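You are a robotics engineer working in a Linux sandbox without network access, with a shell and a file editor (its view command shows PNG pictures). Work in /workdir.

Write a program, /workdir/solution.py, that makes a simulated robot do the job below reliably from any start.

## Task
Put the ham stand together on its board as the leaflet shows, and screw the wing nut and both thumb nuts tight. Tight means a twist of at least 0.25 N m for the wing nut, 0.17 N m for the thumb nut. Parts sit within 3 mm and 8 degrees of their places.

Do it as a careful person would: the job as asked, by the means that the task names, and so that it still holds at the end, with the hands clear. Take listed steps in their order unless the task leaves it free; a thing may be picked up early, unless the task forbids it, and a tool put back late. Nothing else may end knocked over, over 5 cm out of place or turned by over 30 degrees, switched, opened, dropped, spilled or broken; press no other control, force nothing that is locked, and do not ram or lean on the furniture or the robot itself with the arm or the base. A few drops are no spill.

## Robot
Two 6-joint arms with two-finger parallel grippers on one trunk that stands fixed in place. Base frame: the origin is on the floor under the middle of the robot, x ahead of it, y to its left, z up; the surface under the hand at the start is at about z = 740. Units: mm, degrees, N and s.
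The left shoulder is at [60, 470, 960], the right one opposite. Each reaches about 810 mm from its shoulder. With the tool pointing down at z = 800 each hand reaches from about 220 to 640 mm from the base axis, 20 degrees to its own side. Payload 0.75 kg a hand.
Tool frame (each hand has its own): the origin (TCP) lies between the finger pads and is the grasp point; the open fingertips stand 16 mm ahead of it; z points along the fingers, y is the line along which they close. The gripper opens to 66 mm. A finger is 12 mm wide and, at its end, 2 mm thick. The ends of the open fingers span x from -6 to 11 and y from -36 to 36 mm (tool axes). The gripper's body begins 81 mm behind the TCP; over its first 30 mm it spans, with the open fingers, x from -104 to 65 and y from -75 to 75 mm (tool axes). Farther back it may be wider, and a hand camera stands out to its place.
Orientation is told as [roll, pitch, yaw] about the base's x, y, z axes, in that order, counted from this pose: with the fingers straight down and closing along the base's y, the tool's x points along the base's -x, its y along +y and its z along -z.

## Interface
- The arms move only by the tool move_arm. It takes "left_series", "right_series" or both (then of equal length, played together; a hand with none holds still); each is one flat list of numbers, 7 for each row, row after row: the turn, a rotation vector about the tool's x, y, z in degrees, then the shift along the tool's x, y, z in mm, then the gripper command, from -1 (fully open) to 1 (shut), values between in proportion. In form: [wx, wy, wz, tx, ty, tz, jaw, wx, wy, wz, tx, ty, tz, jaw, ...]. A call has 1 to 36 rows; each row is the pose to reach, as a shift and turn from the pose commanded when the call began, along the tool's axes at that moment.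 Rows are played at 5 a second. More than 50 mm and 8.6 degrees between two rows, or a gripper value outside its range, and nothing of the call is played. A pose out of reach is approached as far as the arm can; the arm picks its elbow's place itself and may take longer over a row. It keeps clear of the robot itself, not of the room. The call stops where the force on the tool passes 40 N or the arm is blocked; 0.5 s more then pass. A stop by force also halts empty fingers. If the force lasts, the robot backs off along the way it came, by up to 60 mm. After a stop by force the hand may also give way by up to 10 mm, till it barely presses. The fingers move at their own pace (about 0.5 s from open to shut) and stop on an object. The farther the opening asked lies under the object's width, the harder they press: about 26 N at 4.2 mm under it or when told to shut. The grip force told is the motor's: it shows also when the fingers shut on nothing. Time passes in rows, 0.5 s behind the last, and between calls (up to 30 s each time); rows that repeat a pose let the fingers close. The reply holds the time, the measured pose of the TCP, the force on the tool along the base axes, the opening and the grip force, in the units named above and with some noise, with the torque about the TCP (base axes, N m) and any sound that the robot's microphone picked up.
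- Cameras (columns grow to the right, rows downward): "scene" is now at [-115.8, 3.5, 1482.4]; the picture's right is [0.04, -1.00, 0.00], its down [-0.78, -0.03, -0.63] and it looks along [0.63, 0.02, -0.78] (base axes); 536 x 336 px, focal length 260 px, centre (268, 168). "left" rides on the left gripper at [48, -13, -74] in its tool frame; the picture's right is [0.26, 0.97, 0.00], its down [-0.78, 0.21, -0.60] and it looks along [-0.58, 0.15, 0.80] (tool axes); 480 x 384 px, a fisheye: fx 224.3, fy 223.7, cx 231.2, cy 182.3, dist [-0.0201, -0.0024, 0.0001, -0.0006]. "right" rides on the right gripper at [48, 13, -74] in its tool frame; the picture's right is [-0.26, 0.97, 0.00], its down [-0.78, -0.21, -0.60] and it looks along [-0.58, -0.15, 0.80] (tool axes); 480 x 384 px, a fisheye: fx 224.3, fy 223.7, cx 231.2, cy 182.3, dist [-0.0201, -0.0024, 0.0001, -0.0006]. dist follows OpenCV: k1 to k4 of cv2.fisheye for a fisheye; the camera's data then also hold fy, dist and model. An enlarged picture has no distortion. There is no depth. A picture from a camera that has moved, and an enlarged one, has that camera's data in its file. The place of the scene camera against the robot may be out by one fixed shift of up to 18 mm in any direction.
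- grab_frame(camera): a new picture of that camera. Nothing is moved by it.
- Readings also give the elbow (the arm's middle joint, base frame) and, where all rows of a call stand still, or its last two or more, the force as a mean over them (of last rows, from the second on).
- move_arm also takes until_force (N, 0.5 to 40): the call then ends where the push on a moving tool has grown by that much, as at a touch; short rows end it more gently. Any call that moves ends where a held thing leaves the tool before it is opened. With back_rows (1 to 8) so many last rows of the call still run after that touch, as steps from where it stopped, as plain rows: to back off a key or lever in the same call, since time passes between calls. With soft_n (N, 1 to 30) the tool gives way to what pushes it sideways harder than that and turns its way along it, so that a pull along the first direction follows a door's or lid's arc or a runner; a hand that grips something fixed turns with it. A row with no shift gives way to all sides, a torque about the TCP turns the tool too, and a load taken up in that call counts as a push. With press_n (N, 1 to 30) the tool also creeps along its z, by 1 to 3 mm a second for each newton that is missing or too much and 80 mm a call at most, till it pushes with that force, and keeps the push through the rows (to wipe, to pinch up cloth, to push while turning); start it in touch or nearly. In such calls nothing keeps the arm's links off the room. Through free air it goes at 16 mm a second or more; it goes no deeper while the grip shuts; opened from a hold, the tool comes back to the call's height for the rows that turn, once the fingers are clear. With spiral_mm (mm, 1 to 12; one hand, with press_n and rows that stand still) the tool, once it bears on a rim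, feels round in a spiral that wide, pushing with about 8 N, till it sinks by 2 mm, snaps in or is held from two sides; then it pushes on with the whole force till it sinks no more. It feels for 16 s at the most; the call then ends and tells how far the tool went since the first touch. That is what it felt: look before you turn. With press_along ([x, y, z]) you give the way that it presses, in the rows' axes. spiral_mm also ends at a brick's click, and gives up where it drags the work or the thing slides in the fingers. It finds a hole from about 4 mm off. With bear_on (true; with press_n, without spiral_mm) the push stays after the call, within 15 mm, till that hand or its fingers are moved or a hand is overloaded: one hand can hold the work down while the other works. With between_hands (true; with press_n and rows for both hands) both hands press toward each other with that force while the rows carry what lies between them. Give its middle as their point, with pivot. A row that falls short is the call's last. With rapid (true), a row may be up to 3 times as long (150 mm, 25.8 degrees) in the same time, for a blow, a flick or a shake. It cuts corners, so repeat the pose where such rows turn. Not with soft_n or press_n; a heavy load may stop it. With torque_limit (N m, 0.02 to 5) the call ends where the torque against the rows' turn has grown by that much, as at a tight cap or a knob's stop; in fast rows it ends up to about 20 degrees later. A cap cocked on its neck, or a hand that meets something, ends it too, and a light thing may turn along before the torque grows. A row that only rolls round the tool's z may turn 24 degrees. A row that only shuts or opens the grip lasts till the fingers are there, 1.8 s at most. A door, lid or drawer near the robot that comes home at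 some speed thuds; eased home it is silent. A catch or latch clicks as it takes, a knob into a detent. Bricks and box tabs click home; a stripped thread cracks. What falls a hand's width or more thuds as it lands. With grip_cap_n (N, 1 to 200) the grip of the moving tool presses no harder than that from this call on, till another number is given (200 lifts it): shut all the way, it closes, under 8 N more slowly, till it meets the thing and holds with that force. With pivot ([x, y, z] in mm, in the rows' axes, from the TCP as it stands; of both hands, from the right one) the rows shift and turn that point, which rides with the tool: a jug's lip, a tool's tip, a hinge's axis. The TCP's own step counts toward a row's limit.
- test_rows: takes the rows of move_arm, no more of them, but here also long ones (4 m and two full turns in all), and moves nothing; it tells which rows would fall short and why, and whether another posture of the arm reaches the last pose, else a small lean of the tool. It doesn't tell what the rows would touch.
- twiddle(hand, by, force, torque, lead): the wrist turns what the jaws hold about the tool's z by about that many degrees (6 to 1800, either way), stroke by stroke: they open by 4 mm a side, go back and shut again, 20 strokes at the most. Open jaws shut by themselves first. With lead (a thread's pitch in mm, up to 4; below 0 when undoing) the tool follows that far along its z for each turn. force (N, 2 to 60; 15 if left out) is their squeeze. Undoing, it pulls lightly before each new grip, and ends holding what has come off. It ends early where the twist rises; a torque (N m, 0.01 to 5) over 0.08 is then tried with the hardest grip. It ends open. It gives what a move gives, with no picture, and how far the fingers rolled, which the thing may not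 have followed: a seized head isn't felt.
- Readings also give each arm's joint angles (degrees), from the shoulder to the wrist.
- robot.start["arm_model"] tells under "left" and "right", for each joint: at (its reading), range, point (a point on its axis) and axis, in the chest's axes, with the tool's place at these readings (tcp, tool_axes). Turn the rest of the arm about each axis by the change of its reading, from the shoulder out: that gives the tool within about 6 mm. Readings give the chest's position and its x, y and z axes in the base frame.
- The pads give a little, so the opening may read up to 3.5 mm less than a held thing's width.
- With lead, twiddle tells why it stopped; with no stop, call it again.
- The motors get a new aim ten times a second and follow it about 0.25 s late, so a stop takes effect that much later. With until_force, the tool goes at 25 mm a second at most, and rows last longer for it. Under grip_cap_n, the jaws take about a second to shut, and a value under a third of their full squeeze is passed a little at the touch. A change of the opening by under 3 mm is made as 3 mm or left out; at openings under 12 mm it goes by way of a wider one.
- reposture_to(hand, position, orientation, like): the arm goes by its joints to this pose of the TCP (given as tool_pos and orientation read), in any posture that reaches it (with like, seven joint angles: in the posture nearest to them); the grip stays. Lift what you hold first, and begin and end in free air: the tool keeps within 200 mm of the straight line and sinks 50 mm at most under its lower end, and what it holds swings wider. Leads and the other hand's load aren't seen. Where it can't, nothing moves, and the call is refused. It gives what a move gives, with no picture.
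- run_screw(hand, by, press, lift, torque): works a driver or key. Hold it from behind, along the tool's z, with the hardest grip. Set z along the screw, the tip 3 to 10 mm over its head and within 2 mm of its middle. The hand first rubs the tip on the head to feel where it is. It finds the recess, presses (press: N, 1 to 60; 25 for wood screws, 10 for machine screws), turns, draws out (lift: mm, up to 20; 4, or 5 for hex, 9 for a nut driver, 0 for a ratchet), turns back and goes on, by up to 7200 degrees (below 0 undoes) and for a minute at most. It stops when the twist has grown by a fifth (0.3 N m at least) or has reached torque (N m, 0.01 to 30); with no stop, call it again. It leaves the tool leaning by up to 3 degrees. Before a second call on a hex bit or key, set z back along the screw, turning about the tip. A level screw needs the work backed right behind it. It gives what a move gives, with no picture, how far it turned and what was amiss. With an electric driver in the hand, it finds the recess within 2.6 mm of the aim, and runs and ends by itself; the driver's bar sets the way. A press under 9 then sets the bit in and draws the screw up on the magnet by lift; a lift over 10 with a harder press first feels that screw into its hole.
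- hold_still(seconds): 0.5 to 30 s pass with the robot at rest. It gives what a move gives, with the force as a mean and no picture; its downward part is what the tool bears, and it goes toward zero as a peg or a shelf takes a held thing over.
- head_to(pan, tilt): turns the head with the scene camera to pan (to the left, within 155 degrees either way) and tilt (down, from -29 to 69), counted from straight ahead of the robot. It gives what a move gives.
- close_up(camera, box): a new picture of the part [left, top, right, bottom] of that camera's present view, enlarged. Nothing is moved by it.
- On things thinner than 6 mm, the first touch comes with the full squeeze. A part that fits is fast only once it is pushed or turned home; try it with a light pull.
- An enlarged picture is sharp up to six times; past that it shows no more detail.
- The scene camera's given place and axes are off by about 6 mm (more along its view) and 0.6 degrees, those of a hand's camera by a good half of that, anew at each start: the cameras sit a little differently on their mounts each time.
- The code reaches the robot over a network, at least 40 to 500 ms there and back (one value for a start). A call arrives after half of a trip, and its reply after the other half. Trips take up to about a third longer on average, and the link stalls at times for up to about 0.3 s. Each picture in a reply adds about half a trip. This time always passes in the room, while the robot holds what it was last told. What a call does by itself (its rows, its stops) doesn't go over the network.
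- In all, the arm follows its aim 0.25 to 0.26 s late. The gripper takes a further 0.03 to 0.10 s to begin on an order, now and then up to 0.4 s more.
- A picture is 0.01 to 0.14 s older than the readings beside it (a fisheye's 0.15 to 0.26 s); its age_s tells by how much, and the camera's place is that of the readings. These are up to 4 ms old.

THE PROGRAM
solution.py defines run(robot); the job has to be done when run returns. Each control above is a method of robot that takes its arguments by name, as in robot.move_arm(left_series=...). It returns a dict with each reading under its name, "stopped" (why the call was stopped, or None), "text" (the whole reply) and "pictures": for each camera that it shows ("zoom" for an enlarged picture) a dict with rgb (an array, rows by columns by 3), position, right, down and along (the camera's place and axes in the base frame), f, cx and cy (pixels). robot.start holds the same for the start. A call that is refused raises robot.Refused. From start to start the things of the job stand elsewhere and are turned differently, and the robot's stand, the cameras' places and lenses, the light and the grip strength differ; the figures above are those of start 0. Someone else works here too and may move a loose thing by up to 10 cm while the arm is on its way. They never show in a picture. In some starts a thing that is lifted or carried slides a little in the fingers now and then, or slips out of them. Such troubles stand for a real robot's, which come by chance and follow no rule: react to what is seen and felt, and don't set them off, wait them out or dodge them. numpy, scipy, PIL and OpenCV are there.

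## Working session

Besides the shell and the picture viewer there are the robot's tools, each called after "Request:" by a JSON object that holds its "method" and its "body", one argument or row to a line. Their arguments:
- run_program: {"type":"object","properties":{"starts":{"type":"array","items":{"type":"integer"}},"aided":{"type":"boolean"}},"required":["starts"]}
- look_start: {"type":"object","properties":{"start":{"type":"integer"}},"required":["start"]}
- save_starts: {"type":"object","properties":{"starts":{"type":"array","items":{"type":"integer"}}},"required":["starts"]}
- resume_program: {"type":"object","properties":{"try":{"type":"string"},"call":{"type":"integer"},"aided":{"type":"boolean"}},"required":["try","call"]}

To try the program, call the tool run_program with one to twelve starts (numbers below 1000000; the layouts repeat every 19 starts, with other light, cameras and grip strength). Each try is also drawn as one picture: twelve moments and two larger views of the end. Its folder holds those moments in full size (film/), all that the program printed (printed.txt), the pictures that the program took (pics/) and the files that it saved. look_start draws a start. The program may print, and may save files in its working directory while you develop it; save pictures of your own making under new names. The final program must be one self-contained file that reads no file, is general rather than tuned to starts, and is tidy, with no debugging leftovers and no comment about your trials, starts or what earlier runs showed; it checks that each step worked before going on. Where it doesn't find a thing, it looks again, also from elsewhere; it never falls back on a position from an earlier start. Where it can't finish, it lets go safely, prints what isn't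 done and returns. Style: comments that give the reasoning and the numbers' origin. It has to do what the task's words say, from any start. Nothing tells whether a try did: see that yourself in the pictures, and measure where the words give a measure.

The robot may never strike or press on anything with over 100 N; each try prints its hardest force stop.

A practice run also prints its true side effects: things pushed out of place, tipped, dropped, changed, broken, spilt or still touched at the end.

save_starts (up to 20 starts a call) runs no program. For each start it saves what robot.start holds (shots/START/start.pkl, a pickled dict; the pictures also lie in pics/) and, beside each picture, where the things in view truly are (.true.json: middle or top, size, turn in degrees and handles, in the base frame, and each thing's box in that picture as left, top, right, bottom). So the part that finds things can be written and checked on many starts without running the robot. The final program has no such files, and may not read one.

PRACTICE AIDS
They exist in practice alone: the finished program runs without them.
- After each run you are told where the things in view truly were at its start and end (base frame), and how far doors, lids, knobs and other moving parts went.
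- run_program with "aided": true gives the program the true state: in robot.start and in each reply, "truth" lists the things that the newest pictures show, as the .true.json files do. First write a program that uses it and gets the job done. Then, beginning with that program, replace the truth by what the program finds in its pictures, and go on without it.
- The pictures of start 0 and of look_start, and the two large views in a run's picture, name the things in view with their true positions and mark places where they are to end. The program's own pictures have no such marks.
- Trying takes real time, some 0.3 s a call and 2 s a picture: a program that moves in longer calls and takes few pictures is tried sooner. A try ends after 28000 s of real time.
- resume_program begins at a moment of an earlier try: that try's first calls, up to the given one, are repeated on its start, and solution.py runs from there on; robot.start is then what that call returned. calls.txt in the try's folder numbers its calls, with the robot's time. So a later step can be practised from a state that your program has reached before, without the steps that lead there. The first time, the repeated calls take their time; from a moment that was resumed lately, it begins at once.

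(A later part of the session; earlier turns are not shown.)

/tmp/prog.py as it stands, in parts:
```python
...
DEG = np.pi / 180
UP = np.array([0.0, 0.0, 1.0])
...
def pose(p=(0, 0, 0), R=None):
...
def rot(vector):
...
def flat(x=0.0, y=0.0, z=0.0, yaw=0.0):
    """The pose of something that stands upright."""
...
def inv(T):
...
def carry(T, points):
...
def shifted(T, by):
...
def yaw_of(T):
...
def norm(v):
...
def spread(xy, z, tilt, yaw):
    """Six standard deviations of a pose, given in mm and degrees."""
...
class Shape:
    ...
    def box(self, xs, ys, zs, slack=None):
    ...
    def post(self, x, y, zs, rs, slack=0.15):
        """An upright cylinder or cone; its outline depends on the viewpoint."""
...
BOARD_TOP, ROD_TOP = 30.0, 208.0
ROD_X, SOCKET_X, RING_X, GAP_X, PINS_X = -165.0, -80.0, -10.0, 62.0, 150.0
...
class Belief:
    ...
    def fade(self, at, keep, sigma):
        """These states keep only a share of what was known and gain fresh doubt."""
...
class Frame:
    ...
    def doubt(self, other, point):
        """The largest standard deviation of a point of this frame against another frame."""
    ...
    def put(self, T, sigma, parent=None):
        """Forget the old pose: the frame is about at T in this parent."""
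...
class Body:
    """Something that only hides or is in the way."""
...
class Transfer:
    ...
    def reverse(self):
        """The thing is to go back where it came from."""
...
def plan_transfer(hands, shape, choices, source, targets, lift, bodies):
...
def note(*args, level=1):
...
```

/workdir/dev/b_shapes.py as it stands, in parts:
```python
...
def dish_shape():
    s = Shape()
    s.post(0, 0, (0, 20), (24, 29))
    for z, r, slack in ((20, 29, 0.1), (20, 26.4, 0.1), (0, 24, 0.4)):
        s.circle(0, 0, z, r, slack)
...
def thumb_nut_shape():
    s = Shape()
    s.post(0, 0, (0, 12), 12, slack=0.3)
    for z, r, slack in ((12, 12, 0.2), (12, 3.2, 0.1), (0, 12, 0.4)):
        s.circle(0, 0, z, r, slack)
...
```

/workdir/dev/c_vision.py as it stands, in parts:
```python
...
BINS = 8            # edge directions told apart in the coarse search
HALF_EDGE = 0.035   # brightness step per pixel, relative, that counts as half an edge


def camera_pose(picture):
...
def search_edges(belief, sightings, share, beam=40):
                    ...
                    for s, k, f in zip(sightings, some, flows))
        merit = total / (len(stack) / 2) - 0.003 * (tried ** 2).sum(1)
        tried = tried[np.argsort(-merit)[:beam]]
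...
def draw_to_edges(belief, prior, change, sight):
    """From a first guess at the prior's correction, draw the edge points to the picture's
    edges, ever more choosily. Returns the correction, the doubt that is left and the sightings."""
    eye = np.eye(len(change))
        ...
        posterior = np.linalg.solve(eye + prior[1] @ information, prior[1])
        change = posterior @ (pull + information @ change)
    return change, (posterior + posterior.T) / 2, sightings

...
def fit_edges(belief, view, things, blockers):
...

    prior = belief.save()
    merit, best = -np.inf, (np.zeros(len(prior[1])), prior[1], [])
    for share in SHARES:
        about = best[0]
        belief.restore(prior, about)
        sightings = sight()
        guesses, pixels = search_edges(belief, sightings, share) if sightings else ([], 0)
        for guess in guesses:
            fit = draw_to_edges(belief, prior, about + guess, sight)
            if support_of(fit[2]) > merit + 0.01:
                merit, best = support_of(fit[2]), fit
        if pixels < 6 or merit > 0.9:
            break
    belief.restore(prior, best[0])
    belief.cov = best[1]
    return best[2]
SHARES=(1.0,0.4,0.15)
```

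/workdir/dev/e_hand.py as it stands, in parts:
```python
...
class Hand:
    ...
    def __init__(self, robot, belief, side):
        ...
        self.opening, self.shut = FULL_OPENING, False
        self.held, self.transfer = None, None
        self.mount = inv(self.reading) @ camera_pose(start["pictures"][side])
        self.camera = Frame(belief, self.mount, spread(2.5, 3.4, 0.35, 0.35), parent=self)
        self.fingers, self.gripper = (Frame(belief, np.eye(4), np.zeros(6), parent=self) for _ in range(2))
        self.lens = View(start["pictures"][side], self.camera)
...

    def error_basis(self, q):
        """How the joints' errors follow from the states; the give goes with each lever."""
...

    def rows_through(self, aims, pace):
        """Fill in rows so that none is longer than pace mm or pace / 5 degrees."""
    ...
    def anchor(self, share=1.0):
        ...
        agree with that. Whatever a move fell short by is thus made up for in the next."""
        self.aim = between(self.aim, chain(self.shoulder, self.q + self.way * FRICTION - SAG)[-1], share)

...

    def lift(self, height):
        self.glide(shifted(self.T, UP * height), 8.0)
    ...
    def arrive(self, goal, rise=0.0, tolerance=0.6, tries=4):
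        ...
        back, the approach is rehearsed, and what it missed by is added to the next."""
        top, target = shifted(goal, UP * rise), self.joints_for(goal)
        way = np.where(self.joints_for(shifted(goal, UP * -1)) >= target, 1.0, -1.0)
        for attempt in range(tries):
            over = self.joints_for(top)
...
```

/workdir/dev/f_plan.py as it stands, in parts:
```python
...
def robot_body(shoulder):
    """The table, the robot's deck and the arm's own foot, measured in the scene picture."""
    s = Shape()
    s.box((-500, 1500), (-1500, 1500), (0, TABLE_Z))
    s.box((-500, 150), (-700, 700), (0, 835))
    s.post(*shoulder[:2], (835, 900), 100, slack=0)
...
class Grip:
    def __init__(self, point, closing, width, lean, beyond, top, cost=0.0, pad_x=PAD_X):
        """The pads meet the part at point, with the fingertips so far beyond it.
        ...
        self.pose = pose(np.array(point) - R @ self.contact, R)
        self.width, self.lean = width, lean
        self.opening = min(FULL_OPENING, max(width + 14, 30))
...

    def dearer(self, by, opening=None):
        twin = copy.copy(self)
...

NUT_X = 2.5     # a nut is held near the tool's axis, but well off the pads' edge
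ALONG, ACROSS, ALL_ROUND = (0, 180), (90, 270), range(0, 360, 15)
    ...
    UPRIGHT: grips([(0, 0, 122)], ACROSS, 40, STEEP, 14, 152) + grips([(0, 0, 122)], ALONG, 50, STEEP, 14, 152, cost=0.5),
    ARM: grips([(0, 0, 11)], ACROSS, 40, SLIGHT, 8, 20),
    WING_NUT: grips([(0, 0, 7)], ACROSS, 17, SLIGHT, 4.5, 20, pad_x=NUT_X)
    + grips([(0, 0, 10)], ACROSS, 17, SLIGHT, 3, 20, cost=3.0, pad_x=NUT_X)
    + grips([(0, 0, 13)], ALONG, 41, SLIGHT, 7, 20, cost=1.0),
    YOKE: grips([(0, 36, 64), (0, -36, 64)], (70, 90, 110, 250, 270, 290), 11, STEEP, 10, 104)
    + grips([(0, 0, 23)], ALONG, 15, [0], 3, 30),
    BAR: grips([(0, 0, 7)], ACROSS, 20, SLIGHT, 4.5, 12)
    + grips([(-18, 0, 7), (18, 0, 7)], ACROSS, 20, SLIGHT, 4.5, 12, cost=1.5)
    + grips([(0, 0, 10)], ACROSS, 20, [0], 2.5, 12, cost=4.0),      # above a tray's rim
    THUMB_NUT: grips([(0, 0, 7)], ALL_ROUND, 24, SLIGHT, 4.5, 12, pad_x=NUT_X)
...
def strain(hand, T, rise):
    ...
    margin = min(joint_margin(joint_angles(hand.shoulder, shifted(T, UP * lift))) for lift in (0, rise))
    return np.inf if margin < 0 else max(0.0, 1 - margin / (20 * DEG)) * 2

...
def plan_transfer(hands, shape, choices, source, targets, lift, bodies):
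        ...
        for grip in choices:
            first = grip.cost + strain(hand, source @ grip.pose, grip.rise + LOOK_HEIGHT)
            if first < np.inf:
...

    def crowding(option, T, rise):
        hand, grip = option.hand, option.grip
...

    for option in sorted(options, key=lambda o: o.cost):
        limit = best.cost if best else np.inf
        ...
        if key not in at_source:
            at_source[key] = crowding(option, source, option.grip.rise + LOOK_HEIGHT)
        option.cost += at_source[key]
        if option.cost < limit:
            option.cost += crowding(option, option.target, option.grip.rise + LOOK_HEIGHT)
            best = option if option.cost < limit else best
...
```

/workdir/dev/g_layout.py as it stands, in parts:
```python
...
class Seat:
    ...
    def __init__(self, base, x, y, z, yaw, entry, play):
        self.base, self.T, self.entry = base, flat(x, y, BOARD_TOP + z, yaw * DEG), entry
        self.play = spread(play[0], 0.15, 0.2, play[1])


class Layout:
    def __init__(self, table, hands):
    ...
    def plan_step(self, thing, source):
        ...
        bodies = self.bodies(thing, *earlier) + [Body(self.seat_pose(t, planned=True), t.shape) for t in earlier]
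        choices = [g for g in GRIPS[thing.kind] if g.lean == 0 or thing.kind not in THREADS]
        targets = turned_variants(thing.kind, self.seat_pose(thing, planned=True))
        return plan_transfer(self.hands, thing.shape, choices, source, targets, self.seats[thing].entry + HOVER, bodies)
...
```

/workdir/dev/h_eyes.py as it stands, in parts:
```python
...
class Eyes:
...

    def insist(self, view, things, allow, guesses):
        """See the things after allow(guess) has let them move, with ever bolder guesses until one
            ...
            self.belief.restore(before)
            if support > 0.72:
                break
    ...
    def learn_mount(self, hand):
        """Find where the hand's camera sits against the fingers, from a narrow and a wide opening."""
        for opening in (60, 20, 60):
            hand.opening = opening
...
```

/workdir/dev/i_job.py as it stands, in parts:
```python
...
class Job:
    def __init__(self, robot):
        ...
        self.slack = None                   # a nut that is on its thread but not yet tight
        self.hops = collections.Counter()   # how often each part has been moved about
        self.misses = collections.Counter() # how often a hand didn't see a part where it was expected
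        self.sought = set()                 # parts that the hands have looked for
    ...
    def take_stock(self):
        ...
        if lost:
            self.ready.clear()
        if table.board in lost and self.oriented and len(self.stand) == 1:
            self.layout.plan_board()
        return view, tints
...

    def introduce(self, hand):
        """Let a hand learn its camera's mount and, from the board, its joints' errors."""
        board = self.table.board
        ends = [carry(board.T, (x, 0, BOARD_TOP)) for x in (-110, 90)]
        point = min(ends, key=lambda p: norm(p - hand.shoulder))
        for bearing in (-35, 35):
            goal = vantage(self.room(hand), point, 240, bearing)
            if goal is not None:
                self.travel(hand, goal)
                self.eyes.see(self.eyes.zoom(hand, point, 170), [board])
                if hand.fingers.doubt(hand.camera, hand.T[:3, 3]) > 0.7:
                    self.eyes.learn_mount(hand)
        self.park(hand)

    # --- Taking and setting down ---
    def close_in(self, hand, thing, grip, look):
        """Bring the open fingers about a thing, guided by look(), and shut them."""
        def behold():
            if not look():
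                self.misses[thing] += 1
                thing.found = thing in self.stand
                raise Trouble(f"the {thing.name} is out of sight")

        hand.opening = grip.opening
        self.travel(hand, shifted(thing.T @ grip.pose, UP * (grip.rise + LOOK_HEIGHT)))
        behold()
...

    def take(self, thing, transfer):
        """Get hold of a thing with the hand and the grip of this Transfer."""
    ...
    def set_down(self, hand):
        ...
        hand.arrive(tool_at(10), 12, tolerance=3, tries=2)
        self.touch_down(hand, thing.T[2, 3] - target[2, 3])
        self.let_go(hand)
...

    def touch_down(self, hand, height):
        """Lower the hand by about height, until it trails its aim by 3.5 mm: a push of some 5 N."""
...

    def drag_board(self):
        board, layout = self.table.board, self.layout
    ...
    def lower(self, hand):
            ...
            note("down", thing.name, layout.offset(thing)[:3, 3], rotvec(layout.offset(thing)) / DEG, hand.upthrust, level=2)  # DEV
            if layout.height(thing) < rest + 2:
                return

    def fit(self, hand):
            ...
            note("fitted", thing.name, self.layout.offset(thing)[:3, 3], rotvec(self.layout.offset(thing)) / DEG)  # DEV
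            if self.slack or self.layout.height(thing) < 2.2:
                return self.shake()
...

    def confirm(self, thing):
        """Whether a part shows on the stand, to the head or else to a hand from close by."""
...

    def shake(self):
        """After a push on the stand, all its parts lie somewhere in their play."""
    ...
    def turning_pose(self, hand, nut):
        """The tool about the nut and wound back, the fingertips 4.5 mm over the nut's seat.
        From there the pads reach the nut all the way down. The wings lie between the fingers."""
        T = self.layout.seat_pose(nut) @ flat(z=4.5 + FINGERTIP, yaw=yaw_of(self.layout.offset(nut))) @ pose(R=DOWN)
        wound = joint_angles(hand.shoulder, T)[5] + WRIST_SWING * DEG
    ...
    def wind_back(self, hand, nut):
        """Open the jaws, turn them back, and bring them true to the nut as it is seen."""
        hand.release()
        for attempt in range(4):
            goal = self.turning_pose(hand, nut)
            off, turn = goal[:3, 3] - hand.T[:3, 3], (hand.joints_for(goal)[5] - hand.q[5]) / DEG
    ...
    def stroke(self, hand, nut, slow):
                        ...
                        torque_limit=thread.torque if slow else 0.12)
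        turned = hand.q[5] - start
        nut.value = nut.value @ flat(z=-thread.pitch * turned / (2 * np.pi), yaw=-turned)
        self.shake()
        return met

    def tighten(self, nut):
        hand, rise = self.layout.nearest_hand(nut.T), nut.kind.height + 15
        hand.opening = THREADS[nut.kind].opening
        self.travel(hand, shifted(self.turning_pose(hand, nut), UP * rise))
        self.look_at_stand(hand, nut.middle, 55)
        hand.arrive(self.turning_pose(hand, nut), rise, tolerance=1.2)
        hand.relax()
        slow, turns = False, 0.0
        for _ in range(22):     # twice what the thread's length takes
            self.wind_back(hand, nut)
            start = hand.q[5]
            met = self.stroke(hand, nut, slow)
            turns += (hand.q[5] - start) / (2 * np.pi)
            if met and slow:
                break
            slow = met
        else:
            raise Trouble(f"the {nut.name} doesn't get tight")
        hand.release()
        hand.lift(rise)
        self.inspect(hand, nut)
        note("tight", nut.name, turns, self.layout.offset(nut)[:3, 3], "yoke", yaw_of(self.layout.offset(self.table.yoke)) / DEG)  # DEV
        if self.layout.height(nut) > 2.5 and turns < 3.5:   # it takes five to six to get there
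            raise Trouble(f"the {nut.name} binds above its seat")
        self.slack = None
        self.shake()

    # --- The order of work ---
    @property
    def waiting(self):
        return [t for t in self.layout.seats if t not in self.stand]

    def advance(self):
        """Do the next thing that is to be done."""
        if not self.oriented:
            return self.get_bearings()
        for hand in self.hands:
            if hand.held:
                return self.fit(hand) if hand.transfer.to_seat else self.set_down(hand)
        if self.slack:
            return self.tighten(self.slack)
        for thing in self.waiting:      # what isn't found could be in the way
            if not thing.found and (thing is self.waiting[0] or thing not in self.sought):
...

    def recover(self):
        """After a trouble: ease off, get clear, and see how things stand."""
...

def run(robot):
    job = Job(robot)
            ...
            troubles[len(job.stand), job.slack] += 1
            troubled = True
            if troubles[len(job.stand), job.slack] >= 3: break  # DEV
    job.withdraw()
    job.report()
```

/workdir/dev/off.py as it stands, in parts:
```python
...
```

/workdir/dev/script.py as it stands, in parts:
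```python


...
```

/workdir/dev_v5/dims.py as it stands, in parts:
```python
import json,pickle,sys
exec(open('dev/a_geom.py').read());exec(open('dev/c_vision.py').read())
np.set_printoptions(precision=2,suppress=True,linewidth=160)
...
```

```bash
cd /workdir/dev
python3 - <<'EOF'
from ed import *
# --- vision: merit with the prior's say
sub('c_vision.py','''edges, ever more choosily. Returns the correction, the doubt that is left and the sightings."""''','''edges, ever more choosily. Returns a merit, the correction, the doubt left and the sightings."""''')
sub('c_vision.py','''        change = posterior @ (pull + information @ change)
    return change, (posterior + posterior.T) / 2, sightings''','''        pull += information @ change
        change = posterior @ pull
    strain = change @ (pull - information @ change)     # in the prior's standard deviations, squared
    return support_of(sightings) - STRAIN_COST * strain, change, (posterior + posterior.T) / 2, sightings''')
sub('c_vision.py','merit = total / (len(stack) / 2) - 0.003 * (tried','merit = total / (len(stack) / 2) - STRAIN_COST * (tried')
sub('c_vision.py','''that counts as half an edge
''','''that counts as half an edge
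STRAIN_COST = 0.003 # a fit three standard deviations off the belief has to match 3 % more edges
''')
between('c_vision.py','''    prior = belief.save()
    merit, best =''',None,'''    prior = belief.save()
    best = -np.inf, np.zeros(len(prior[1])), prior[1], []
    for share in (1.0, 0.4, 0.15):
        about = best[1]
        belief.restore(prior, about)
        sightings = sight()
        guesses, pixels = search_edges(belief, sightings, share) if sightings else ([], 0)
        for guess in guesses:
            fit = draw_to_edges(belief, prior, about + guess, sight)
            best = fit if fit[0] > best[0] + 0.01 else best
        if pixels < 6 or best[0] > 0.85:
            break
    belief.restore(prior, best[1])
    belief.cov = best[2]
    return best[3]
''')
# --- shapes
sub('b_shapes.py','''    s.post(0, 0, (0, 20), (24, 29))
    for z, r, slack in ((20, 29, 0.1), (20, 26.4, 0.1), (0, 24, 0.4)):''','''    s.post(0, 0, (0, 20), (24.3, 29.35))
    for z, r, slack in ((20, 29.35, 0.1), (20, 26.7, 0.1), (0, 24.3, 0.4)):''')
sub('b_shapes.py','''    s.post(0, 0, (0, 12), 12, slack=0.3)
    for z, r, slack in ((12, 12, 0.2), (12, 3.2, 0.1), (0, 12, 0.4)):''','''    s.post(0, 0, (0, 12), 12.3, slack=0.3)
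    for z, r, slack in ((12, 12.3, 0.2), (12, 3.2, 0.1), (0, 12.3, 0.4)):''')
# --- hand
sub('e_hand.py','''        self.held, self.transfer = None, None
''','''        self.held, self.transfer = None, None
        self.trusted = False    # whether its errors have been learnt, with no cause for doubt since
        self.shunned = []       # tool poses at which a grip went wrong
''')
sub('e_hand.py','''    def rows_through(self''','''    def downward(self, T):
        """The way that each joint turns as the tool sinks from this pose."""
        return np.where(self.joints_for(shifted(T, -UP)) >= self.joints_for(T), 1.0, -1.0)

    def aim_at_rest(self, way):
        """The aim that has just brought the joints here, each in this way."""
        return chain(self.shoulder, self.q + way * FRICTION - SAG)[-1]

    def rows_through(self''')
sub('e_hand.py','between(self.aim, chain(self.shoulder, self.q + self.way * FRICTION - SAG)[-1], share)','between(self.aim, self.aim_at_rest(self.way), share)')
sub('e_hand.py','''        top, target = shifted(goal, UP * rise), self.joints_for(goal)
        way = np.where(self.joints_for(shifted(goal, UP * -1)) >= target, 1.0, -1.0)
''','''        top, way = shifted(goal, UP * rise), self.downward(goal)
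''')
sub('e_hand.py','''    def lift(self, height):''','''    def touch_down(self, height):
        """Sink by about height, until the tool trails its aim by 3.5 mm: a push of some 5 N.
        After a lift the aim first has to cross the joints' friction, which is no touch."""
        start = self.T[2, 3] + np.clip(self.aim[2, 3] - self.aim_at_rest(self.downward(self.T))[2, 3], 0, 8)
        aimed = 0.0
        for step in [start - self.T[2, 3] + height + 3.0] + [3.0] * 6:
            self.sink(step, 4.0)
            aimed += step
            note("touch", aimed, start - self.T[2, 3], self.upthrust, level=2)  # DEV
            if aimed - (start - self.T[2, 3]) > 3.5:
                return
        raise Trouble("nothing met the hand on its way down")

    def lift(self, height):''')
between('i_job.py','    def touch_down(self, hand, height):','    def drag_board','')
sub('i_job.py','self.touch_down(hand, ','hand.touch_down(',0)
# --- planner
sub('f_plan.py','''    """The table, the robot's deck and the arm's own foot, measured in the scene picture."""''','''    """The table, the arm's own foot, and the robot's deck with the room that test_rows keeps about it."""''')
sub('f_plan.py','s.box((-500, 150), (-700, 700), (0, 835))','s.box((-500, 172), (-700, 700), (0, 846))')
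between('f_plan.py','''    def __init__(self, point, closing''','''        self.width, self.lean = width''','''    def __init__(self, point, closing, width, lean, beyond, top, cost=0.0, pad_x=PAD_X, skew=0):
        """The pads meet the part at point, with the fingertips so far beyond it. There the
        part reaches up to top. A tool that comes askew by some degrees squares the part up."""
        R = rot(UP * (closing - 90) * DEG) @ DOWN @ rot((0, lean * DEG, 0))
        self.contact = np.array([pad_x, 0, FINGERTIP - beyond])
        self.pose = pose(np.array(point) - R @ self.contact, R)
        self.skew = pose(self.contact, rot((skew * DEG, 0, 0))) @ pose(-self.contact)
''')
sub('f_plan.py','''    def dearer(self''','''    def onto(self, T):
        """The tool's pose as it takes a part that lies at T."""
        return T @ self.pose @ self.skew

    def dearer(self''')
sub('f_plan.py','''    ARM: grips([(0, 0, 11)], ACROSS, 40, SLIGHT, 8, 20),''','''    ARM: grips([(0, 0, 11)], ACROSS, 40, SLIGHT, 8, 20) + askew((0, 0, 14), 40, 7, 26),''')
sub('f_plan.py','''    + grips([(0, 0, 13)], ALONG, 41, SLIGHT, 7, 20, cost=1.0),''','''    + grips([(0, 0, 13)], ALONG, 41, SLIGHT, 7, 20, cost=1.0)
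    + grips([(16.5, 0, 13), (-16.5, 0, 13)], ACROSS, 3.2, SLIGHT + (-36,), 5, 20, cost=3.0),''')
sub('f_plan.py','''    + grips([(0, 0, 10)], ACROSS, 20, [0], 2.5, 12, cost=4.0),      # above a tray's rim''','''    + grips([(0, 0, 10)], ACROSS, 20, [0], 2.5, 12, cost=4.0)       # above a tray's rim
    + askew((0, 0, 9), 20, 4, 16),''')
sub('f_plan.py','''    YOKE: grips([(0, 36, 64), (0, -36, 64)], (70, 90, 110, 250, 270, 290), 11, STEEP, 10, 104)
''','''    # Low on its post the yoke stays in the fingers even if it slides.
    YOKE: [g for z in (48, 64) for g in grips([(0, 36, z), (0, -36, z)], (70, 90, 110, 250, 270, 290), 11, STEEP, 10, 104, cost=z / 8 - 6)]
''')
sub('f_plan.py','''NUT_X = 2.5 ''','''def askew(point, width, beyond, top):
    """Grips across a long part that keep the gripper's body off whatever stands beside it."""
    return [g for skew in (-11, 11) for g in grips([point], ACROSS, width, [0], beyond, top, cost=3.0, skew=skew)]


NUT_X = 2.5 ''')
sub('f_plan.py','''    return np.inf if margin < 0 else max(0.0, 1 - margin / (20 * DEG)) * 2''','''    if margin < 0:
        return np.inf
    return 2 * max(0.0, 1 - margin / (20 * DEG)) + 3 * sum(max(gap(T, other)) < 11 for other in hand.shunned)''')
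sub('f_plan.py','strain(hand, source @ grip.pose, grip.rise + LOOK_HEIGHT)','strain(hand, grip.onto(source), grip.rise + LOOK_HEIGHT)')
between('f_plan.py','    def crowding(option, T, rise):','    for option in sorted(options','''    def crowding(option, T, tool):
        key = option.hand, option.grip.opening, id(T)
        if key not in rooms:
            rooms[key] = Room(option.hand, bodies + [Body(T, shape)], option.grip.opening)
        return rooms[key].crowding(tool, option.grip.rise + LOOK_HEIGHT)

''')
sub('f_plan.py','crowding(option, source, option.grip.rise + LOOK_HEIGHT)','crowding(option, source, option.grip.onto(source))')
sub('f_plan.py','crowding(option, option.target, option.grip.rise + LOOK_HEIGHT)','crowding(option, option.target, option.target @ option.grip.pose)')
sub('g_layout.py','''        choices = [g for g in GRIPS[thing.kind] if g.lean == 0 or thing.kind not in THREADS]
''','''        # A nut is started on its thread by the wrist, so it is held by its hub, straight from above.
        choices = [g for g in GRIPS[thing.kind] if thing.kind not in THREADS or (g.lean == 0 and 10 < g.width < 30)]
''')
# --- eyes
sub('h_eyes.py','def insist(self, view, things, allow, guesses):','def insist(self, view, things, allow, guesses, good=0.72):')
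sub('h_eyes.py','if support > 0.72:','if support > good:')
EOF
grep -n "grip.pose" i_job.py
```

```text
130:        self.travel(hand, shifted(thing.T @ grip.pose, UP * (grip.rise + LOOK_HEIGHT)))
132:        hand.arrive(shifted(thing.T @ grip.pose, UP * grip.rise), 10, tolerance=2.5, tries=2)
135:            if hand.miss(thing.T @ grip.pose) < 1.4 + 0.3 * attempt:
137:            hand.arrive(thing.T @ grip.pose, grip.rise, tolerance=1.2, tries=3)
138:        note("grasp", thing.name, "miss", carry(inv(hand.T) @ thing.T @ grip.pose, grip.contact) - grip.contact, gap(hand.T, thing.T @ grip.pose)[1], level=2)  # DEV
151:        off = inv(hand.T @ contact) @ thing.T @ grip.pose @ contact
153:        thing.put(contact @ off @ inv(grip.pose @ contact), np.zeros(6), hand)
220:            self.close_in(hand, board, grip, lambda: self.look_at_stand(hand, carry(board.T @ grip.pose, grip.contact), 80))
240:            self.look_at_stand(transfer.hand, carry(board.T @ transfer.grip.pose, transfer.grip.contact), 120)
```

```bash
cd /workdir/dev; python3 - <<'EOF'
from ed import *
sub('e_hand.py','''    def error_basis(self''','''    def mistrust(self, share):
        self.belief.fade(self.at[:6], 1.0, share * self.OFFSET)

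    def error_basis(self''')
sub('i_job.py','''        self.hops = collections.Counter()   # how often each part has been moved about
''','''        self.turns = collections.Counter()  # how far each nut has been screwed on
        self.hops = collections.Counter()   # how often each part has been moved about
''')
between('i_job.py','    def introduce(self, hand):','    # --- Taking and','''    def introduce(self, hand):
        """Let a hand learn its camera's mount and, from the board, its joints' errors.
        The first looks are from the board's side, where its edges stand well apart."""
        board = self.table.board
        end = min((-110, 90), key=lambda x: norm(carry(board.T, (x, 0, 0)) - hand.shoulder))
        for x, distance, bearing in ((RING_X, 280, 0), (end, 240, 35), (end, 240, -35)):
            point = carry(board.T, (x, 0, BOARD_TOP))
            goal = vantage(self.room(hand), point, distance, bearing * hand.sign)
            if goal is not None:
                self.travel(hand, goal)
                self.eyes.learn_mount(hand)
                self.eyes.insist(self.eyes.zoom(hand, point, 170), self.stand, hand.mistrust, (0, 0.4), good=0.8)
        hand.trusted = True
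        self.park(hand)

    def draw_near(self, thing):
        """Bring the nearest hand's camera over a thing. Returns that hand."""
        hand = self.layout.nearest_hand(thing.T)
        goal = vantage(self.room(hand), thing.middle, 150)
        if goal is not None:
            self.travel(hand, goal)
        return hand

''')
between('h_eyes.py','''        for opening in (60, 20, 60):''',None,'''        if hand.fingers.doubt(hand.camera, hand.T[:3, 3]) < 0.7:
            return
        for opening in (60, 20, 60):
            hand.opening = opening
            hand.release()
            hand.fingers.shape, hand.fingers.name = fingertips_shape(hand.width), "fingers"
            points = carry(hand.T, np.vstack(hand.fingers.shape.corners))
            view = self.zoom(hand, points, 2 + 3 * hand.fingers.doubt(hand.camera, hand.T[:3, 3]))
            self.see(view, [hand.fingers], 0.7, [hand.fingers])
''')
between('i_job.py','''        hand.opening = grip.opening
        self.travel(hand, shifted(thing.T @ grip.pose''','    def take(self','''        hand.shunned.append(grip.onto(thing.T))     # until the grip has worked
        hand.opening = grip.opening
        self.travel(hand, shifted(grip.onto(thing.T), UP * (grip.rise + LOOK_HEIGHT)))
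        behold()
        hand.arrive(shifted(grip.onto(thing.T), UP * grip.rise), 10, tolerance=2.5, tries=2)
        for tolerance in (1.4, 1.7, 2.0, 2.5, 3.5):
            behold()
            if hand.miss(grip.onto(thing.T)) < tolerance:
                break
            hand.arrive(grip.onto(thing.T), grip.rise, tolerance=1.2, tries=3)
        else:
            raise Trouble(f"the hand doesn't get to the {thing.name}")
        note("grasp", thing.name, "miss", carry(inv(hand.T) @ grip.onto(thing.T), grip.contact) - grip.contact, gap(hand.T, grip.onto(thing.T))[1], level=2)  # DEV
        hand.grip()
        note("width", hand.width, "of", grip.width, STATE.reply[hand.side + "_finger_force"], level=2)  # DEV
        if not -5 < hand.width - grip.width < 2.5:
            raise Trouble(f"the grip on the {thing.name} failed")
        hand.shunned.pop()

''')
sub('i_job.py','''            if layout.height(thing) < rest + 2:
                return''','''            if layout.height(thing) < rest + layout.seats[thing].leeway:
                return''')
sub('i_job.py','if self.slack or self.layout.height(thing) < 2.2:','if self.slack or self.layout.height(thing) < self.layout.seats[thing].leeway:')
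sub('g_layout.py','''        self.play = spread(play[0], 0.15, 0.2, play[1])
''','''        self.play = spread(play[0], 0.15, 0.2, play[1])
        # A part that is down can look up to 3 mm too high; one that leans on a rim is up by half the entry.
        self.leeway = min(4.0, entry / 3)
''')
between('i_job.py','    def confirm(self, thing):','    def shake(self)','')
sub('i_job.py','''        """The tool about the nut and wound back, the fingertips 4.5 mm over the nut's seat.
        From there the pads reach the nut all the way down. The wings lie between the fingers."""
        T = self.layout.seat_pose(nut) @ flat(z=4.5 + FINGERTIP''','''        """The tool about the nut and wound back, the fingertips 6 mm over the nut's seat: they clear
        that, and reach the nut all the way down. The wings lie between the fingers."""
        T = self.layout.seat_pose(nut) @ flat(z=6 + FINGERTIP''')
sub('i_job.py','''as it is seen."""
        hand.release()
''','''as it is seen."""
        hand.relax()
        hand.release()
''')
sub('i_job.py','''        turned = hand.q[5] - start
''','''        turned = hand.q[5] - start
        self.turns[nut] += turned / (2 * np.pi)
''')
between('i_job.py','    def tighten(self, nut):','    # --- The order of work','''    def tighten(self, nut):
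        hand, thread, rise = self.layout.nearest_hand(nut.T), THREADS[nut.kind], nut.kind.height + 15
        hand.opening = thread.opening
        self.travel(hand, shifted(self.turning_pose(hand, nut), UP * rise))
        self.look_at_stand(hand, nut.middle, 55)
        hand.arrive(self.turning_pose(hand, nut), rise, tolerance=1.2)
        slow, due = False, thread.length / thread.pitch
        for _ in range(22):     # twice what the thread's length takes
            self.wind_back(hand, nut)
            met = self.stroke(hand, nut, slow)
            # A weak grip may slip on the seated nut just short of the limit, still well over the task's torque.
            if slow and (met or self.turns[nut] > due + 2 and self.layout.height(nut) < 2.5):
                break
            slow = met
        else:
            raise Trouble(f"the {nut.name} doesn't get tight")
        hand.relax()
        hand.release()
        hand.lift(rise)
        self.inspect(hand, nut)
        note("tight", nut.name, met, self.turns[nut], self.layout.offset(nut)[:3, 3], "yoke", yaw_of(self.layout.offset(self.table.yoke)) / DEG)  # DEV
        if self.layout.height(nut) > 2.5 and self.turns[nut] < 0.6 * due:
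            raise Trouble(f"the {nut.name} binds above its seat")
        self.slack = None
        self.shake()

    def square_up(self):
        """Tightening twists the yoke to the end of its play, which carries the nuts some 3 mm
        aside. A pinch on the bar, with the jaws square to the board, turns it back."""
        yoke, bar = self.table.yoke, self.table.bar
        for _ in range(2):
            twist = yaw_of(inv(self.layout.seat_pose(yoke, planned=True)) @ yoke.T)
            note("twist", twist / DEG)  # DEV
            choices = grips([(0, 0, 7)], np.subtract(ACROSS, twist / DEG), 20, SLIGHT, 4.5, 24)
            transfer = plan_transfer(self.hands, bar.shape, choices, bar.T, [bar.T], 0, self.layout.bodies(bar))
            if abs(twist) < 2 * DEG or transfer is None:
                return
            hand = transfer.hand
            self.close_in(hand, bar, transfer.grip, lambda: self.look_at_stand(hand, bar.middle, 70))
            hand.relax()
            hand.release()
            hand.lift(transfer.grip.rise + 20)
            yoke.value = yoke.value @ flat(yaw=-twist)
            self.shake()
            self.look_at_stand(hand, bar.middle, 70)

''')
sub('i_job.py','''                return self.fit(hand) if hand.transfer.to_seat else self.set_down(hand)
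''','''                return self.fit(hand) if hand.transfer.to_seat else self.set_down(hand)
            if not hand.trusted:
                return self.introduce(hand)
''')
sub('i_job.py','''            self.ready.clear()
            raise Trouble(f"no hand''','''            self.ready.clear()
            self.eyes.look_at(self.draw_near(thing), thing)     # from close by it may prove to lie otherwise
            raise Trouble(f"no hand''')
between('i_job.py','    def recover(self):','def run(robot):','''    def get_clear(self):
        """Ease off, let go of all but a carried part, and rise a little."""
        for hand in self.hands:
            hand.relax()
            if hand.held and hand.width < hand.transfer.grip.width - 6:     # it has slipped out
                self.lose(hand.held)
                hand.held = None
            if hand.shut and not hand.held:
                hand.release()
            if hand.T[2, 3] < 1060:
                hand.lift(30)

    def recover(self):
        """After a trouble: get clear, and see how things stand."""
        self.get_clear()
        for hand in self.hands:
            if hand.held:
                transfer = hand.transfer
                transfer.troubles += 1
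                if transfer.troubles == 2 and hand.held.kind is not YOKE:   # begin anew, with another grip
                    transfer.reverse()
                    hand.shunned.append(transfer.grip.onto(transfer.source))
                    hand.trusted = False
        if self.oriented:
            self.take_stock()
            last = self.stand[-1]
            if len(self.stand) > 1 and not (self.inspect(self.eyes, last) or self.inspect(self.draw_near(last), last)):
                self.lose(self.stand.pop())
                self.slack = None

    def lose(self, thing):
        thing.put(thing.T, np.zeros(6))
        thing.found = False
        self.turns[thing] = 0

    def withdraw(self):
        """Put back what a hand still holds, and take both hands away."""
        for hand in self.hands:
            for attempt in range(3):
                with contextlib.suppress(Trouble, self.robot.Refused):
                    if attempt or hand.shut:
                        self.get_clear()
                    if hand.held:
                        hand.transfer.reverse()
                        self.set_down(hand)
                    self.park(hand)
                    break

    def report(self):
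        """Hold each part against the task's measures, as far as the head's camera can tell."""
        faults = [f"the {thing.name} isn't on the stand" for thing in self.waiting]
        for thing in self.stand[1:]:
            if thing is self.slack:
                faults.append(f"the {thing.name} isn't tight")
            elif thing.kind not in THREADS:     # the other nuts were felt to be tight
                seen = self.inspect(self.eyes, thing)
                mm, degrees = gap(self.layout.offset(thing), np.eye(4))
                note("report", thing.name, seen, self.layout.offset(thing)[:3, 3], degrees)  # DEV
                if not seen or mm > 3 or degrees > 8:
                    faults.append(f"the {thing.name} doesn't show in its place")
        print("Not done: " + "; ".join(faults) if faults else "The ham stand is put together and its nuts are tight.")


''')
sub('i_job.py','''            troubled = True
''','''            troubled = True
            checkpoint(f"t{STATE.calls}", job)  # DEV
''')
sub('i_job.py','''    job.withdraw()
''','''    if not (job.waiting or job.slack):
        with contextlib.suppress(Trouble, robot.Refused):
            job.square_up()
    truth(job)  # DEV
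    job.withdraw()
''')
EOF
cat res.sh dry.sh t20.py; python3 build.py
```

```text
#!/bin/bash
# res.sh 'run-glob/ck_name.pkl' : dev build that resumes from that checkpoint
sed "s#RUNS#$1#" /workdir/dev/x1.py > /tmp/x1.py; python3 /workdir/dev/build.py dev /tmp/x1.py
#!/bin/bash
cd /workdir/dev; s=$1; shift; a=(); b=(); for n in "$@"; do if [ ${#a[@]} -le ${#b[@]} ]; then a+=($n); else b+=($n); fi; done
python3 t13.py $s ${a[@]} > /tmp/a.txt 2>&1 & sleep 1; python3 t13.py $s ${b[@]} > /tmp/b.txt 2>&1; wait
cat /tmp/a.txt /tmp/b.txt | sort -n | sed 's/\. / /g; s/\.\]/]/g; s/ 740\]/]/g; s/  */ /g; s/\[ /[/g' | cut -c1-330
from off import *
job=restore('/workdir/runs/029_start59/ck_s5.pkl',None);tb,L=job.table,job.layout
w=tb.wing_nut;h=job.hands[0]
for yaw in (174,160,190):
 for tilt in (-25,-18,-10,0,10):
  for dz in (0,-2):
    T=flat(582,342,740+dz,yaw*DEG)@WING_NUT.resting((0,tilt,0)); w.value=T
    s=L.plan_step(w,T); p=L.plan_to([h],w,T,T)
    hop=L.plan_hop(w) if dz==0 else None
    print(yaw,tilt,dz,T[:3,3].round(),'step',s and (s.grip.width,round(s.cost,1)),'self',p and (p.grip.width,p.grip.lean,round(p.cost,1)),'hop',hop and (round(hop.cost,1),hop.target[:3,3]),flush=True)
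dev 2533 lines
```

```bash
cd /workdir/dev; cat t13.py | head -60; sed -i 's/^w=tb.wing_nut;h=job.hands\[0\]/w=tb.wing_nut;h=job.hands[0]\nfor x in job.hands: x.shunned=[]/; s/for dz in (0,-2)/for dz in (0,)/' t20.py; timeout 500 python3 t20.py
```

```text
# dry run of Job.advance over the layouts
from off import *
import time
np.set_printoptions(precision=0,suppress=True,linewidth=200)
class R: pass
def desc(t): return f"{t.hand.side[0]}{t.grip.lean}w{t.grip.width}{'n' if t.grip.opening==t.grip.width+8 and t.grip.width<58 else ''}c{t.cost:.0f}"
def make(n):
    Ts,C,P=pickle.load(open(f'/tmp/found{n}.pkl','rb'));robot=R();robot.start=pickle.load(open(f'/workdir/shots/{n}/start.pkl','rb'))
    prog.Eyes.__init__=lambda *a:None
    job=Job(robot);cam=Frame(job.belief,C,spread(1,1,.1,.1));v=View(P,cam);tb=job.table
    for t,T in zip(tb.things,Ts): t.value=T;t.found=True
    tb.board.value[2,3]=TABLE_Z
    tb.map_ground(v,tb.tints(v))
    for h in job.hands: h.take_reading(pose((250,560*h.sign,1100),DOWN))
    return job,v
def dry(n,shake=0):
    job,v=make(n);tb,L=job.table,job.layout;out=[];t0=time.time();rng=np.random.default_rng(shake)
    def follow(h,way): h.take_reading(chain(h.shoulder,way[-1])[-1])
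    Hand.follow=follow
    def lift(h,d): h.take_reading(shifted(h.T,UP*d)); out.append('^') if d==45 else 0
    Hand.lift=lift
    def fetch(thing,tr):
        h,g=tr.hand,tr.grip;out.append(f"{thing.name[:3]}:{desc(tr)}"+('' if tr.to_seat else f'{tr.target[:3,3]}'))
        job.park(job.other(h));h.opening=h.width=g.opening;h.transfer=tr
        job.travel(h,shifted(thing.T@g.pose,UP*(g.rise+LOOK_HEIGHT)));h.take_reading(shifted(thing.T@g.pose,UP*35))
        thing.put(inv(g.pose),np.zeros(6),h);h.held=thing;h.width=g.width;h.shut=True;job.ready.discard(thing)
        if tr.to_seat: thing.turn(-yaw_of(inv(L.seat_pose(thing,planned=True))@tr.target))
    def let(h,T,parent=None):
        th=h.held;h.held=None;h.take_reading(shifted(T@inv(th.value),UP*(h.transfer.grip.rise+15)));th.put(inv(parent.T)@T if parent else T,np.zeros(6),parent);h.opening=h.width=h.transfer.grip.opening;h.shut=False
    def set_down(h):
        job.travel(h,shifted(h.transfer.target,UP*35)@inv(h.held.value));let(h,shifted(h.transfer.target,rng.normal(0,2,3)*(1,1,0)*bool(shake)))
    def fit(h):
        th=h.held;job.bring(h);let(h,L.seat_pose(th),L.seats[th].base);job.stand.append(th)
        if th.kind in THREADS:
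            T=job.turning_pose(h,th);m=min(joint_margin(joint_angles(h.shoulder,shifted(T,UP*z))) for z in(0,25))/DEG
            if m<8: out.append(f'MARGIN{m:.0f}')
    def drag():
        d=L.plan_drag()
        if not d: raise Trouble('drag NONE')
        g=L.way.pop(0);out.append('drag:'+'+'.join(map(desc,d))+f'{g[:2,3]}{yaw_of(g)/DEG:.0f}')
        for tr in d:
            tr.hand.opening=tr.hand.width=tr.grip.opening;job.travel(tr.hand,shifted(tb.board.T@tr.grip.pose,UP*(tr.grip.rise+LOOK_HEIGHT)))
        tb.board.value=g@(flat(*rng.normal(0,3,2),0,rng.normal(0,.7*DEG)) if shake else np.eye(4))
        for tr in d: tr.hand.take_reading(shifted(tb.board.T@tr.grip.pose,UP*35))
    job.fetch,job.set_down,job.fit,job.drag_board,job.watch=fetch,set_down,fit,drag,lambda h:0
    L.plan_board();job.oriented=True
    try:
        for _ in range(60):
            if len(job.stand)==10: break
            job.advance()
        else: out.append('LOOP')
    except Trouble as e: out.append(f'TROUBLE {e}')
    print(n,f'{time.time()-t0:.0f}s',*out,flush=True)
    return job,v
if __name__=='__main__':
    for n in sys.argv[2:]: dry(int(n),int(sys.argv[1]))
174 -25 0 [582. 342. 744.] step None self (3.2, -24, np.float64(8.1)) hop (np.float64(7.3), array([505., 345., 746.]))
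174 -18 0 [582. 342. 743.] step None self (17, -24, np.float64(7.3)) hop (np.float64(7.4), array([505., 345., 746.]))
174 -10 0 [582. 342. 741.] step None self (17, -24, np.float64(7.9)) hop (np.float64(7.5), array([505., 345., 746.]))
174 0 0 [582. 342. 740.] step (17, np.float64(6.4)) self (3.2, -24, np.float64(8.5)) hop (np.float64(6.5), array([505., 390., 746.]))
174 10 0 [582. 342. 741.] step (17, np.float64(5.5)) self (3.2, -12, np.float64(5.9)) hop (np.float64(5.6), array([505., 390., 746.]))
160 -25 0 [582. 342. 744.] step None self (3.2, -36, np.float64(8.4)) hop (np.float64(8.1), array([505., 345., 746.]))
160 -18 0 [582. 342. 743.] step None self (3.2, -24, np.float64(9.1)) hop (np.float64(7.8), array([505., 345., 746.]))
160 -10 0 [582. 342. 741.] step (17, np.float64(12.7)) self (17, -24, np.float64(10.7)) hop (np.float64(8.8), array([505., 390., 746.]))
160 0 0 [582. 342. 740.] step None self (3.2, 24, np.float64(10.6)) hop (np.float64(8.1), array([505., 345., 746.]))
160 10 0 [582. 342. 741.] step (17, np.float64(10.9)) self (3.2, 12, np.float64(9.2)) hop (np.float64(7.1), array([505., 345., 746.]))
190 -25 0 [582. 342. 744.] step None self (3.2, 36, np.float64(6.7)) hop (np.float64(6.4), array([505., 345., 746.]))
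190 -18 0 [582. 342. 743.] step None self (17, 36, np.float64(6.5)) hop (np.float64(7.0), array([505., 345., 746.]))
190 -10 0 [582. 342. 741.] step None self (17, -12, np.float64(7.4)) hop (np.float64(6.7), array([505., 345., 746.]))
190 0 0 [582. 342. 740.] step (17, np.float64(6.2)) self (3.2, 24, np.float64(6.2)) hop (np.float64(5.9), array([505., 345., 746.]))
190 10 0 [582. 342. 741.] step (17, np.float64(6.4)) self (3.2, 12, np.float64(4.3)) hop (np.float64(4.6), array([505., 345., 746.]))
```

```bash
cd /workdir/dev; sed -i 's/    for h in job.hands: h.take_reading(pose((250,560\*h.sign,1100),DOWN))/    for h in job.hands: h.take_reading(pose((250,560*h.sign,1100),DOWN)); h.trusted=True/; s/job.travel(h,shifted(thing.T@g.pose,UP\*(g.rise+LOOK_HEIGHT)))/job.travel(h,shifted(g.onto(thing.T),UP*(g.rise+LOOK_HEIGHT)))/' t13.py
sed -i "s/def desc(t): return f\"{t.hand.side\[0\]}{t.grip.lean}w/def desc(t): return f\"{t.hand.side[0]}{'S' if t.grip.skew[1,1]<.999 else ''}{'z%.0f/'%carry(t.grip.pose,t.grip.contact)[2] if t.grip.width==11 else ''}{t.grip.lean}w/" t13.py
sed -i 's/    job.fetch,job.set_down/    job.draw_near=lambda t:None; job.eyes.look_at=lambda *a:0\n    job.fetch,job.set_down/' t13.py; ls /tmp/found*.pkl | wc -l; timeout 570 ./dry.sh 0 0 1 2 3 4 5 6 7 8 9 10 11 12 13 14 15 16 17 18
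```

```text
19
0 37s cla:r0w20c4[340 -555 ] drag:l55w8c4+r0w8c2[344 2]-89 cra:r12w24c10 dis:l0w58c2 upr:l0w40c1 arm:l0w40c3 win:l0w17c4 cla:r0w20c4[323 -60 770] cla:l0w20c5[430 300 746] thu:r0w24c3[297 -61 770] thu:l0w24c5[490 300 746] thu:r0w24c4[297 -61 770] thu:l0w24c5[400 390 746] yok:r30w11c2 cla:l0w20c2 thu:l0w24c3 thu:l0w24c3
1 39s drag:l55w8c4+r0w8c2[315 75]-88 cra:r0w44c5 dis:l0w58c2 upr:l0w40c1 arm:l0w40c3 win:l0w17c4 cla:r0w20c7[295 12 770] cla:l0w20c3[385 405 746] thu:r0w24c5[269 11 770] thu:l0w24c3[505 345] thu:r0w24c7[269 11 770] thu:l0w24c3[505 390] yok:r45w11c2 cla:l0w20c2 thu:l0w24c2 thu:l0w24c2
2 36s drag:l55w8c4+r0w8c2[345 0]-89 cra:r12w44c4 dis:l0w58c2 upr:l0w40c1 arm:l0w40c3 win:l-24w3.2c6[505 345 746] win:l0w17c4 cla:r0w20c4[324 -62 770] cla:l12w20c6[430 300 746] thu:r0w24c5[298 -63 770] thu:l0w24c5[490 300 746] thu:r0w24c5[298 -63 770] thu:l0w24c5[490 345 746] yok:r30w11c2 cla:l0w20c2 thu:l0w24c3 thu:l0w24c3
3 40s cla:r0w20c4[520 -555 ] drag:l55w8c4+r0w8c2[348 3]-88 cra:r12w44c4 dis:l0w58c2 upr:l0w40c1 arm:l0w40c3 win:l0w17c4 cla:r0w20c3[328 -60 770] cla:l12w20c7[430 300 746] thu:r0w24c3[302 -61 770] thu:l0w24c5[400 345 746] thu:r0w24c4[302 -61 770] thu:l0w24c5[370 390 746] yok:r30w11c2 cla:l0w20c2 thu:l0w24c3 thu:l0w24c3
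4 57s drag:l55w8c4+r0w8c3[303 88]-90 cra:r0w44c4 dis:l0w58c2 upr:l0w40c1 arm:l0w40c4 win:l0w17c4 cla:r0w20c6[281 26 770] cla:l0w20c4[415 405 746] thu:r0w24c4[255 26 770] thu:l0w24c3[385 450 746] thu:r0w24c4[255 26 770] thu:l0w24c3[385 495 746] yok:r45w11c2 cla:l0w20c2 thu:l0w24c3 thu:l0w24c3
5 53s cla:r0w20c4[430 -300 746] drag:l55w8c4+r15w8c6[360 77]-91 cra:r-12w44c5 dis:l0w58c1 upr:l0w40c1 arm:l0w40c3 win:l12w41c8[430 375 746] win:l0w17c4 cla:r0w20c4[337 15 770] cla:l0w20c4[415 405 746] thu:r0w24c5[311 16 770] thu:l0w24c3[475 375 746] thu:r0w24c4[311 16 770] thu:l0w24c4[475 420 746] yok:r55w11c3 cla:l0w20c2 thu:l0
6 54s drag:l55w8c4+r0w8c2[307 69]-90 cra:r12w44c4 dis:l0w58c1 upr:l0w40c1 arm:l0w40c3 win:l0w17c4 cla:r0w20c7[285 7 770] cla:l0w20c3[385 405 746] thu:r0w24c4[259 7 770] thu:l0w24c3[385 495 746] thu:r0w24c6[259 7 770] thu:l0w24c4[370 540 746] yok:r45w11c2 cla:l0w20c2 thu:l0w24c3 thu:l0w24c3
7 49s drag:l55w8c4+r0w8c2[349 3]-87 cra:r12w44c4 dis:l0w58c2 upr:l0w40c1 arm:l0w40c3 win:l0w17c4 cla:r12w20c6[330 -60 770] cla:l12w20c7[430 300 746] thu:r0w24c4[304 -61 770] thu:l0w24c5[340 330] thu:r0w24c4[304 -61 770] thu:l0w24c5[445 345 746] yok:r30w11c2 cla:l0w20c3 thu:l0w24c3 thu:l0w24c3
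8 54s cla:r0w20c6[265 -150 ] drag:l55w8c4+r0w8c2[358 32]-82 cra:r12w44c4 dis:l0w58c2 upr:l0w40c1 arm:l0w40c2 win:l0w17c4 thu:r0w24c5[319 -36 770] thu:l0w24c4[385 360 746] thu:r0w24c4[319 -36 770] thu:l0w24c4[445 360 746] yok:r45w11c2 cla:l24w20c8 thu:l0w24c2 thu:l0w24c2
9 49s drag:l55w8c4+r0w8c2[343 4]-89 cra:r12w44c4 dis:l0w58c2 upr:l0w40c1 arm:l0w40c2 win:l0w17c4 cla:r12w20c7[322 -58 770] cla:l0w20c5[430 300 746] thu:r0w24c4[296 -59 770] thu:l0w24c5[445 345 746] thu:r0w24c4[296 -59 770] thu:l0w24c5[400 375 746] yok:r30w11c2 cla:l0w20c3 thu:l0w24c3 thu:l0w24c3
10 54s drag:l55w8c4+r0w8c2[315 10]-91 cra:r12w44c4 dis:l0w58c2 upr:l0w40c1 arm:l0w40c3 win:l0w17c4 cla:r0w20c7[292 -52 770] cla:l0w20c5[370 345 746] thu:r0w24c3[266 -51 770] thu:l0w24c4[430 315 746] thu:r0w24c4[266 -51 770] thu:l0w24c4[430 360 746] yok:r30w11c2 cla:l0w20c2 thu:l0w24c3 thu:l0w24c3
11 55s drag:l55w8c4+r0w8c2[311 5]-89 cra:r12w44c4 dis:l0w58c2 upr:l0w40c1 arm:l0w40c3 win:l0w17c4 cla:r0w20c7[290 -57 770] cla:l0w20c5[385 300 746] thu:r0w24c4[264 -58 770] thu:l0w24c5[445 315 746] thu:r0w24c4[264 -58 770] thu:l0w24c5[370 390 746] yok:r30w11c2 cla:l0w20c2 thu:l0w24c3 thu:l0w24c3
12 55s drag:l55w8c4+r0w8c2[308 75]-90 cra:r0w44c4 dis:l0w58c2 upr:l0w40c1 arm:l0w40c3 win:l-12w3.2c6[430 420 746] win:l0w17c4 cla:r0w20nc9[286 13 770] cla:l0w20c3[385 405 746] thu:r0w24c4[260 13 770] thu:l0w24c3[505 390] thu:r0w24c4[260 13 770] thu:l0w24c3[385 450 746] yok:r45w11c2 cla:l0w20c3 thu:l0w24c2 thu:l0w24c3
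13 41s thu:r0w24c4[400 -585 ] drag:l55w8c4+r0w8c2[291 -48]-90 cra:r12w44c4 dis:l0w58c2 upr:l0w40c1 arm:l0w40c3 win:l0w17c4 thu:r0w24c4[339 -110 770] thu:l24w24c7[400 225 746] thu:r0w24c3[313 -110 770] thu:l12w24c7[355 255 746] yok:r15w11c1 cla:r24w20c8 thu:l0w24c3 thu:l0w24c3
14 12s drag:l15w8c6+r55w8c8[421 -50]54 cra:r0w44c4[295 30] cra:l0w44c6 dis:l24w58c4 upr:l0w40c1[280 0] upr:r0w40c1 arm:l0w40c4[310 15] arm:r0w40c3 win:l0w41c4[265 0] win:r0w17c4 yok:r0w11c0 cla:r0w20c4 thu:r0w24c3 thu:r0w24c3
15 52s drag:l55w8c4+r0w8c2[356 43]-91 cra:r12w44c4 dis:l0w58c2 upr:l0w40c1 arm:l0w40c3 win:l0w17c4 cla:r0w20c5[333 -19 770] cla:l0w20c4[415 390 746] thu:r0w24c4[307 -18 770] thu:l0w24c4[430 330 746] thu:r0w24c8[307 -18 770] thu:l0w24c4[505 375 746] yok:r45w11c2 cla:l0w20c2 thu:l0w24c3 thu:l0w24c3
16 45s cla:r0w20c5[325 -555 ] drag:l55w8c3+r0w8c2[347 -0]-87 cra:r12w44c4 dis:l24w58c3 upr:l0w40c1 arm:l0w40c3 win:l-12w41c7[505 360 746] win:l0w17c4 cla:r0w20c4[328 -63 770] cla:l12w20c7[430 300 746] thu:r0w24c4[302 -64 770] thu:l0w24c5[490 300 746] thu:r24w24c7[302 -64 770] thu:l0w24c5[490 345 746] yok:r30w11c2 cla:l0w20c2 thu
17 31s drag:l55w8c4+r0w8c2[300 -42]-92 cra:r12w44c4 dis:l0w58c2 upr:l0w40c1 arm:l0w40c3 win:l0w17c4 cla:r0w20c5[298 -104 770] cla:l0w20c8[370 285 746] thu:r0w24c4[319 -105 770] thu:l12w24c7[430 225 746] thu:r0w24c4[319 -105 770] thu:l12w24c6[430 315 746] yok:r15w11c1 cla:l0w20c2 thu:l0w24c4 thu:l0w24c3
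18 56s drag:l55w8c4+r0w8c2[313 62]-91 cra:r12w44c4 dis:l0w58c2 upr:l0w40c1 arm:l0w40c3 win:l0w17c6 cla:r0w20c7[290 0 770] cla:l0w20c4[385 450 746] thu:r0w24c5[264 1 770] thu:l0w24c3[505 345] thu:r0w24c5[264 1 770] thu:l0w24c3[505 390] yok:r45w11c2 cla:l0w20c2 thu:l0w24c2 thu:l0w24c2sed: -e expression #1, char 142: unknown option to 's'
```

```bash
cd /workdir; python3 dev/build.py; rm -rf dev_v6; mkdir dev_v6; cp dev/[a-kz]_*.py dev_v6/
```

```text
dev 2533 lines
```

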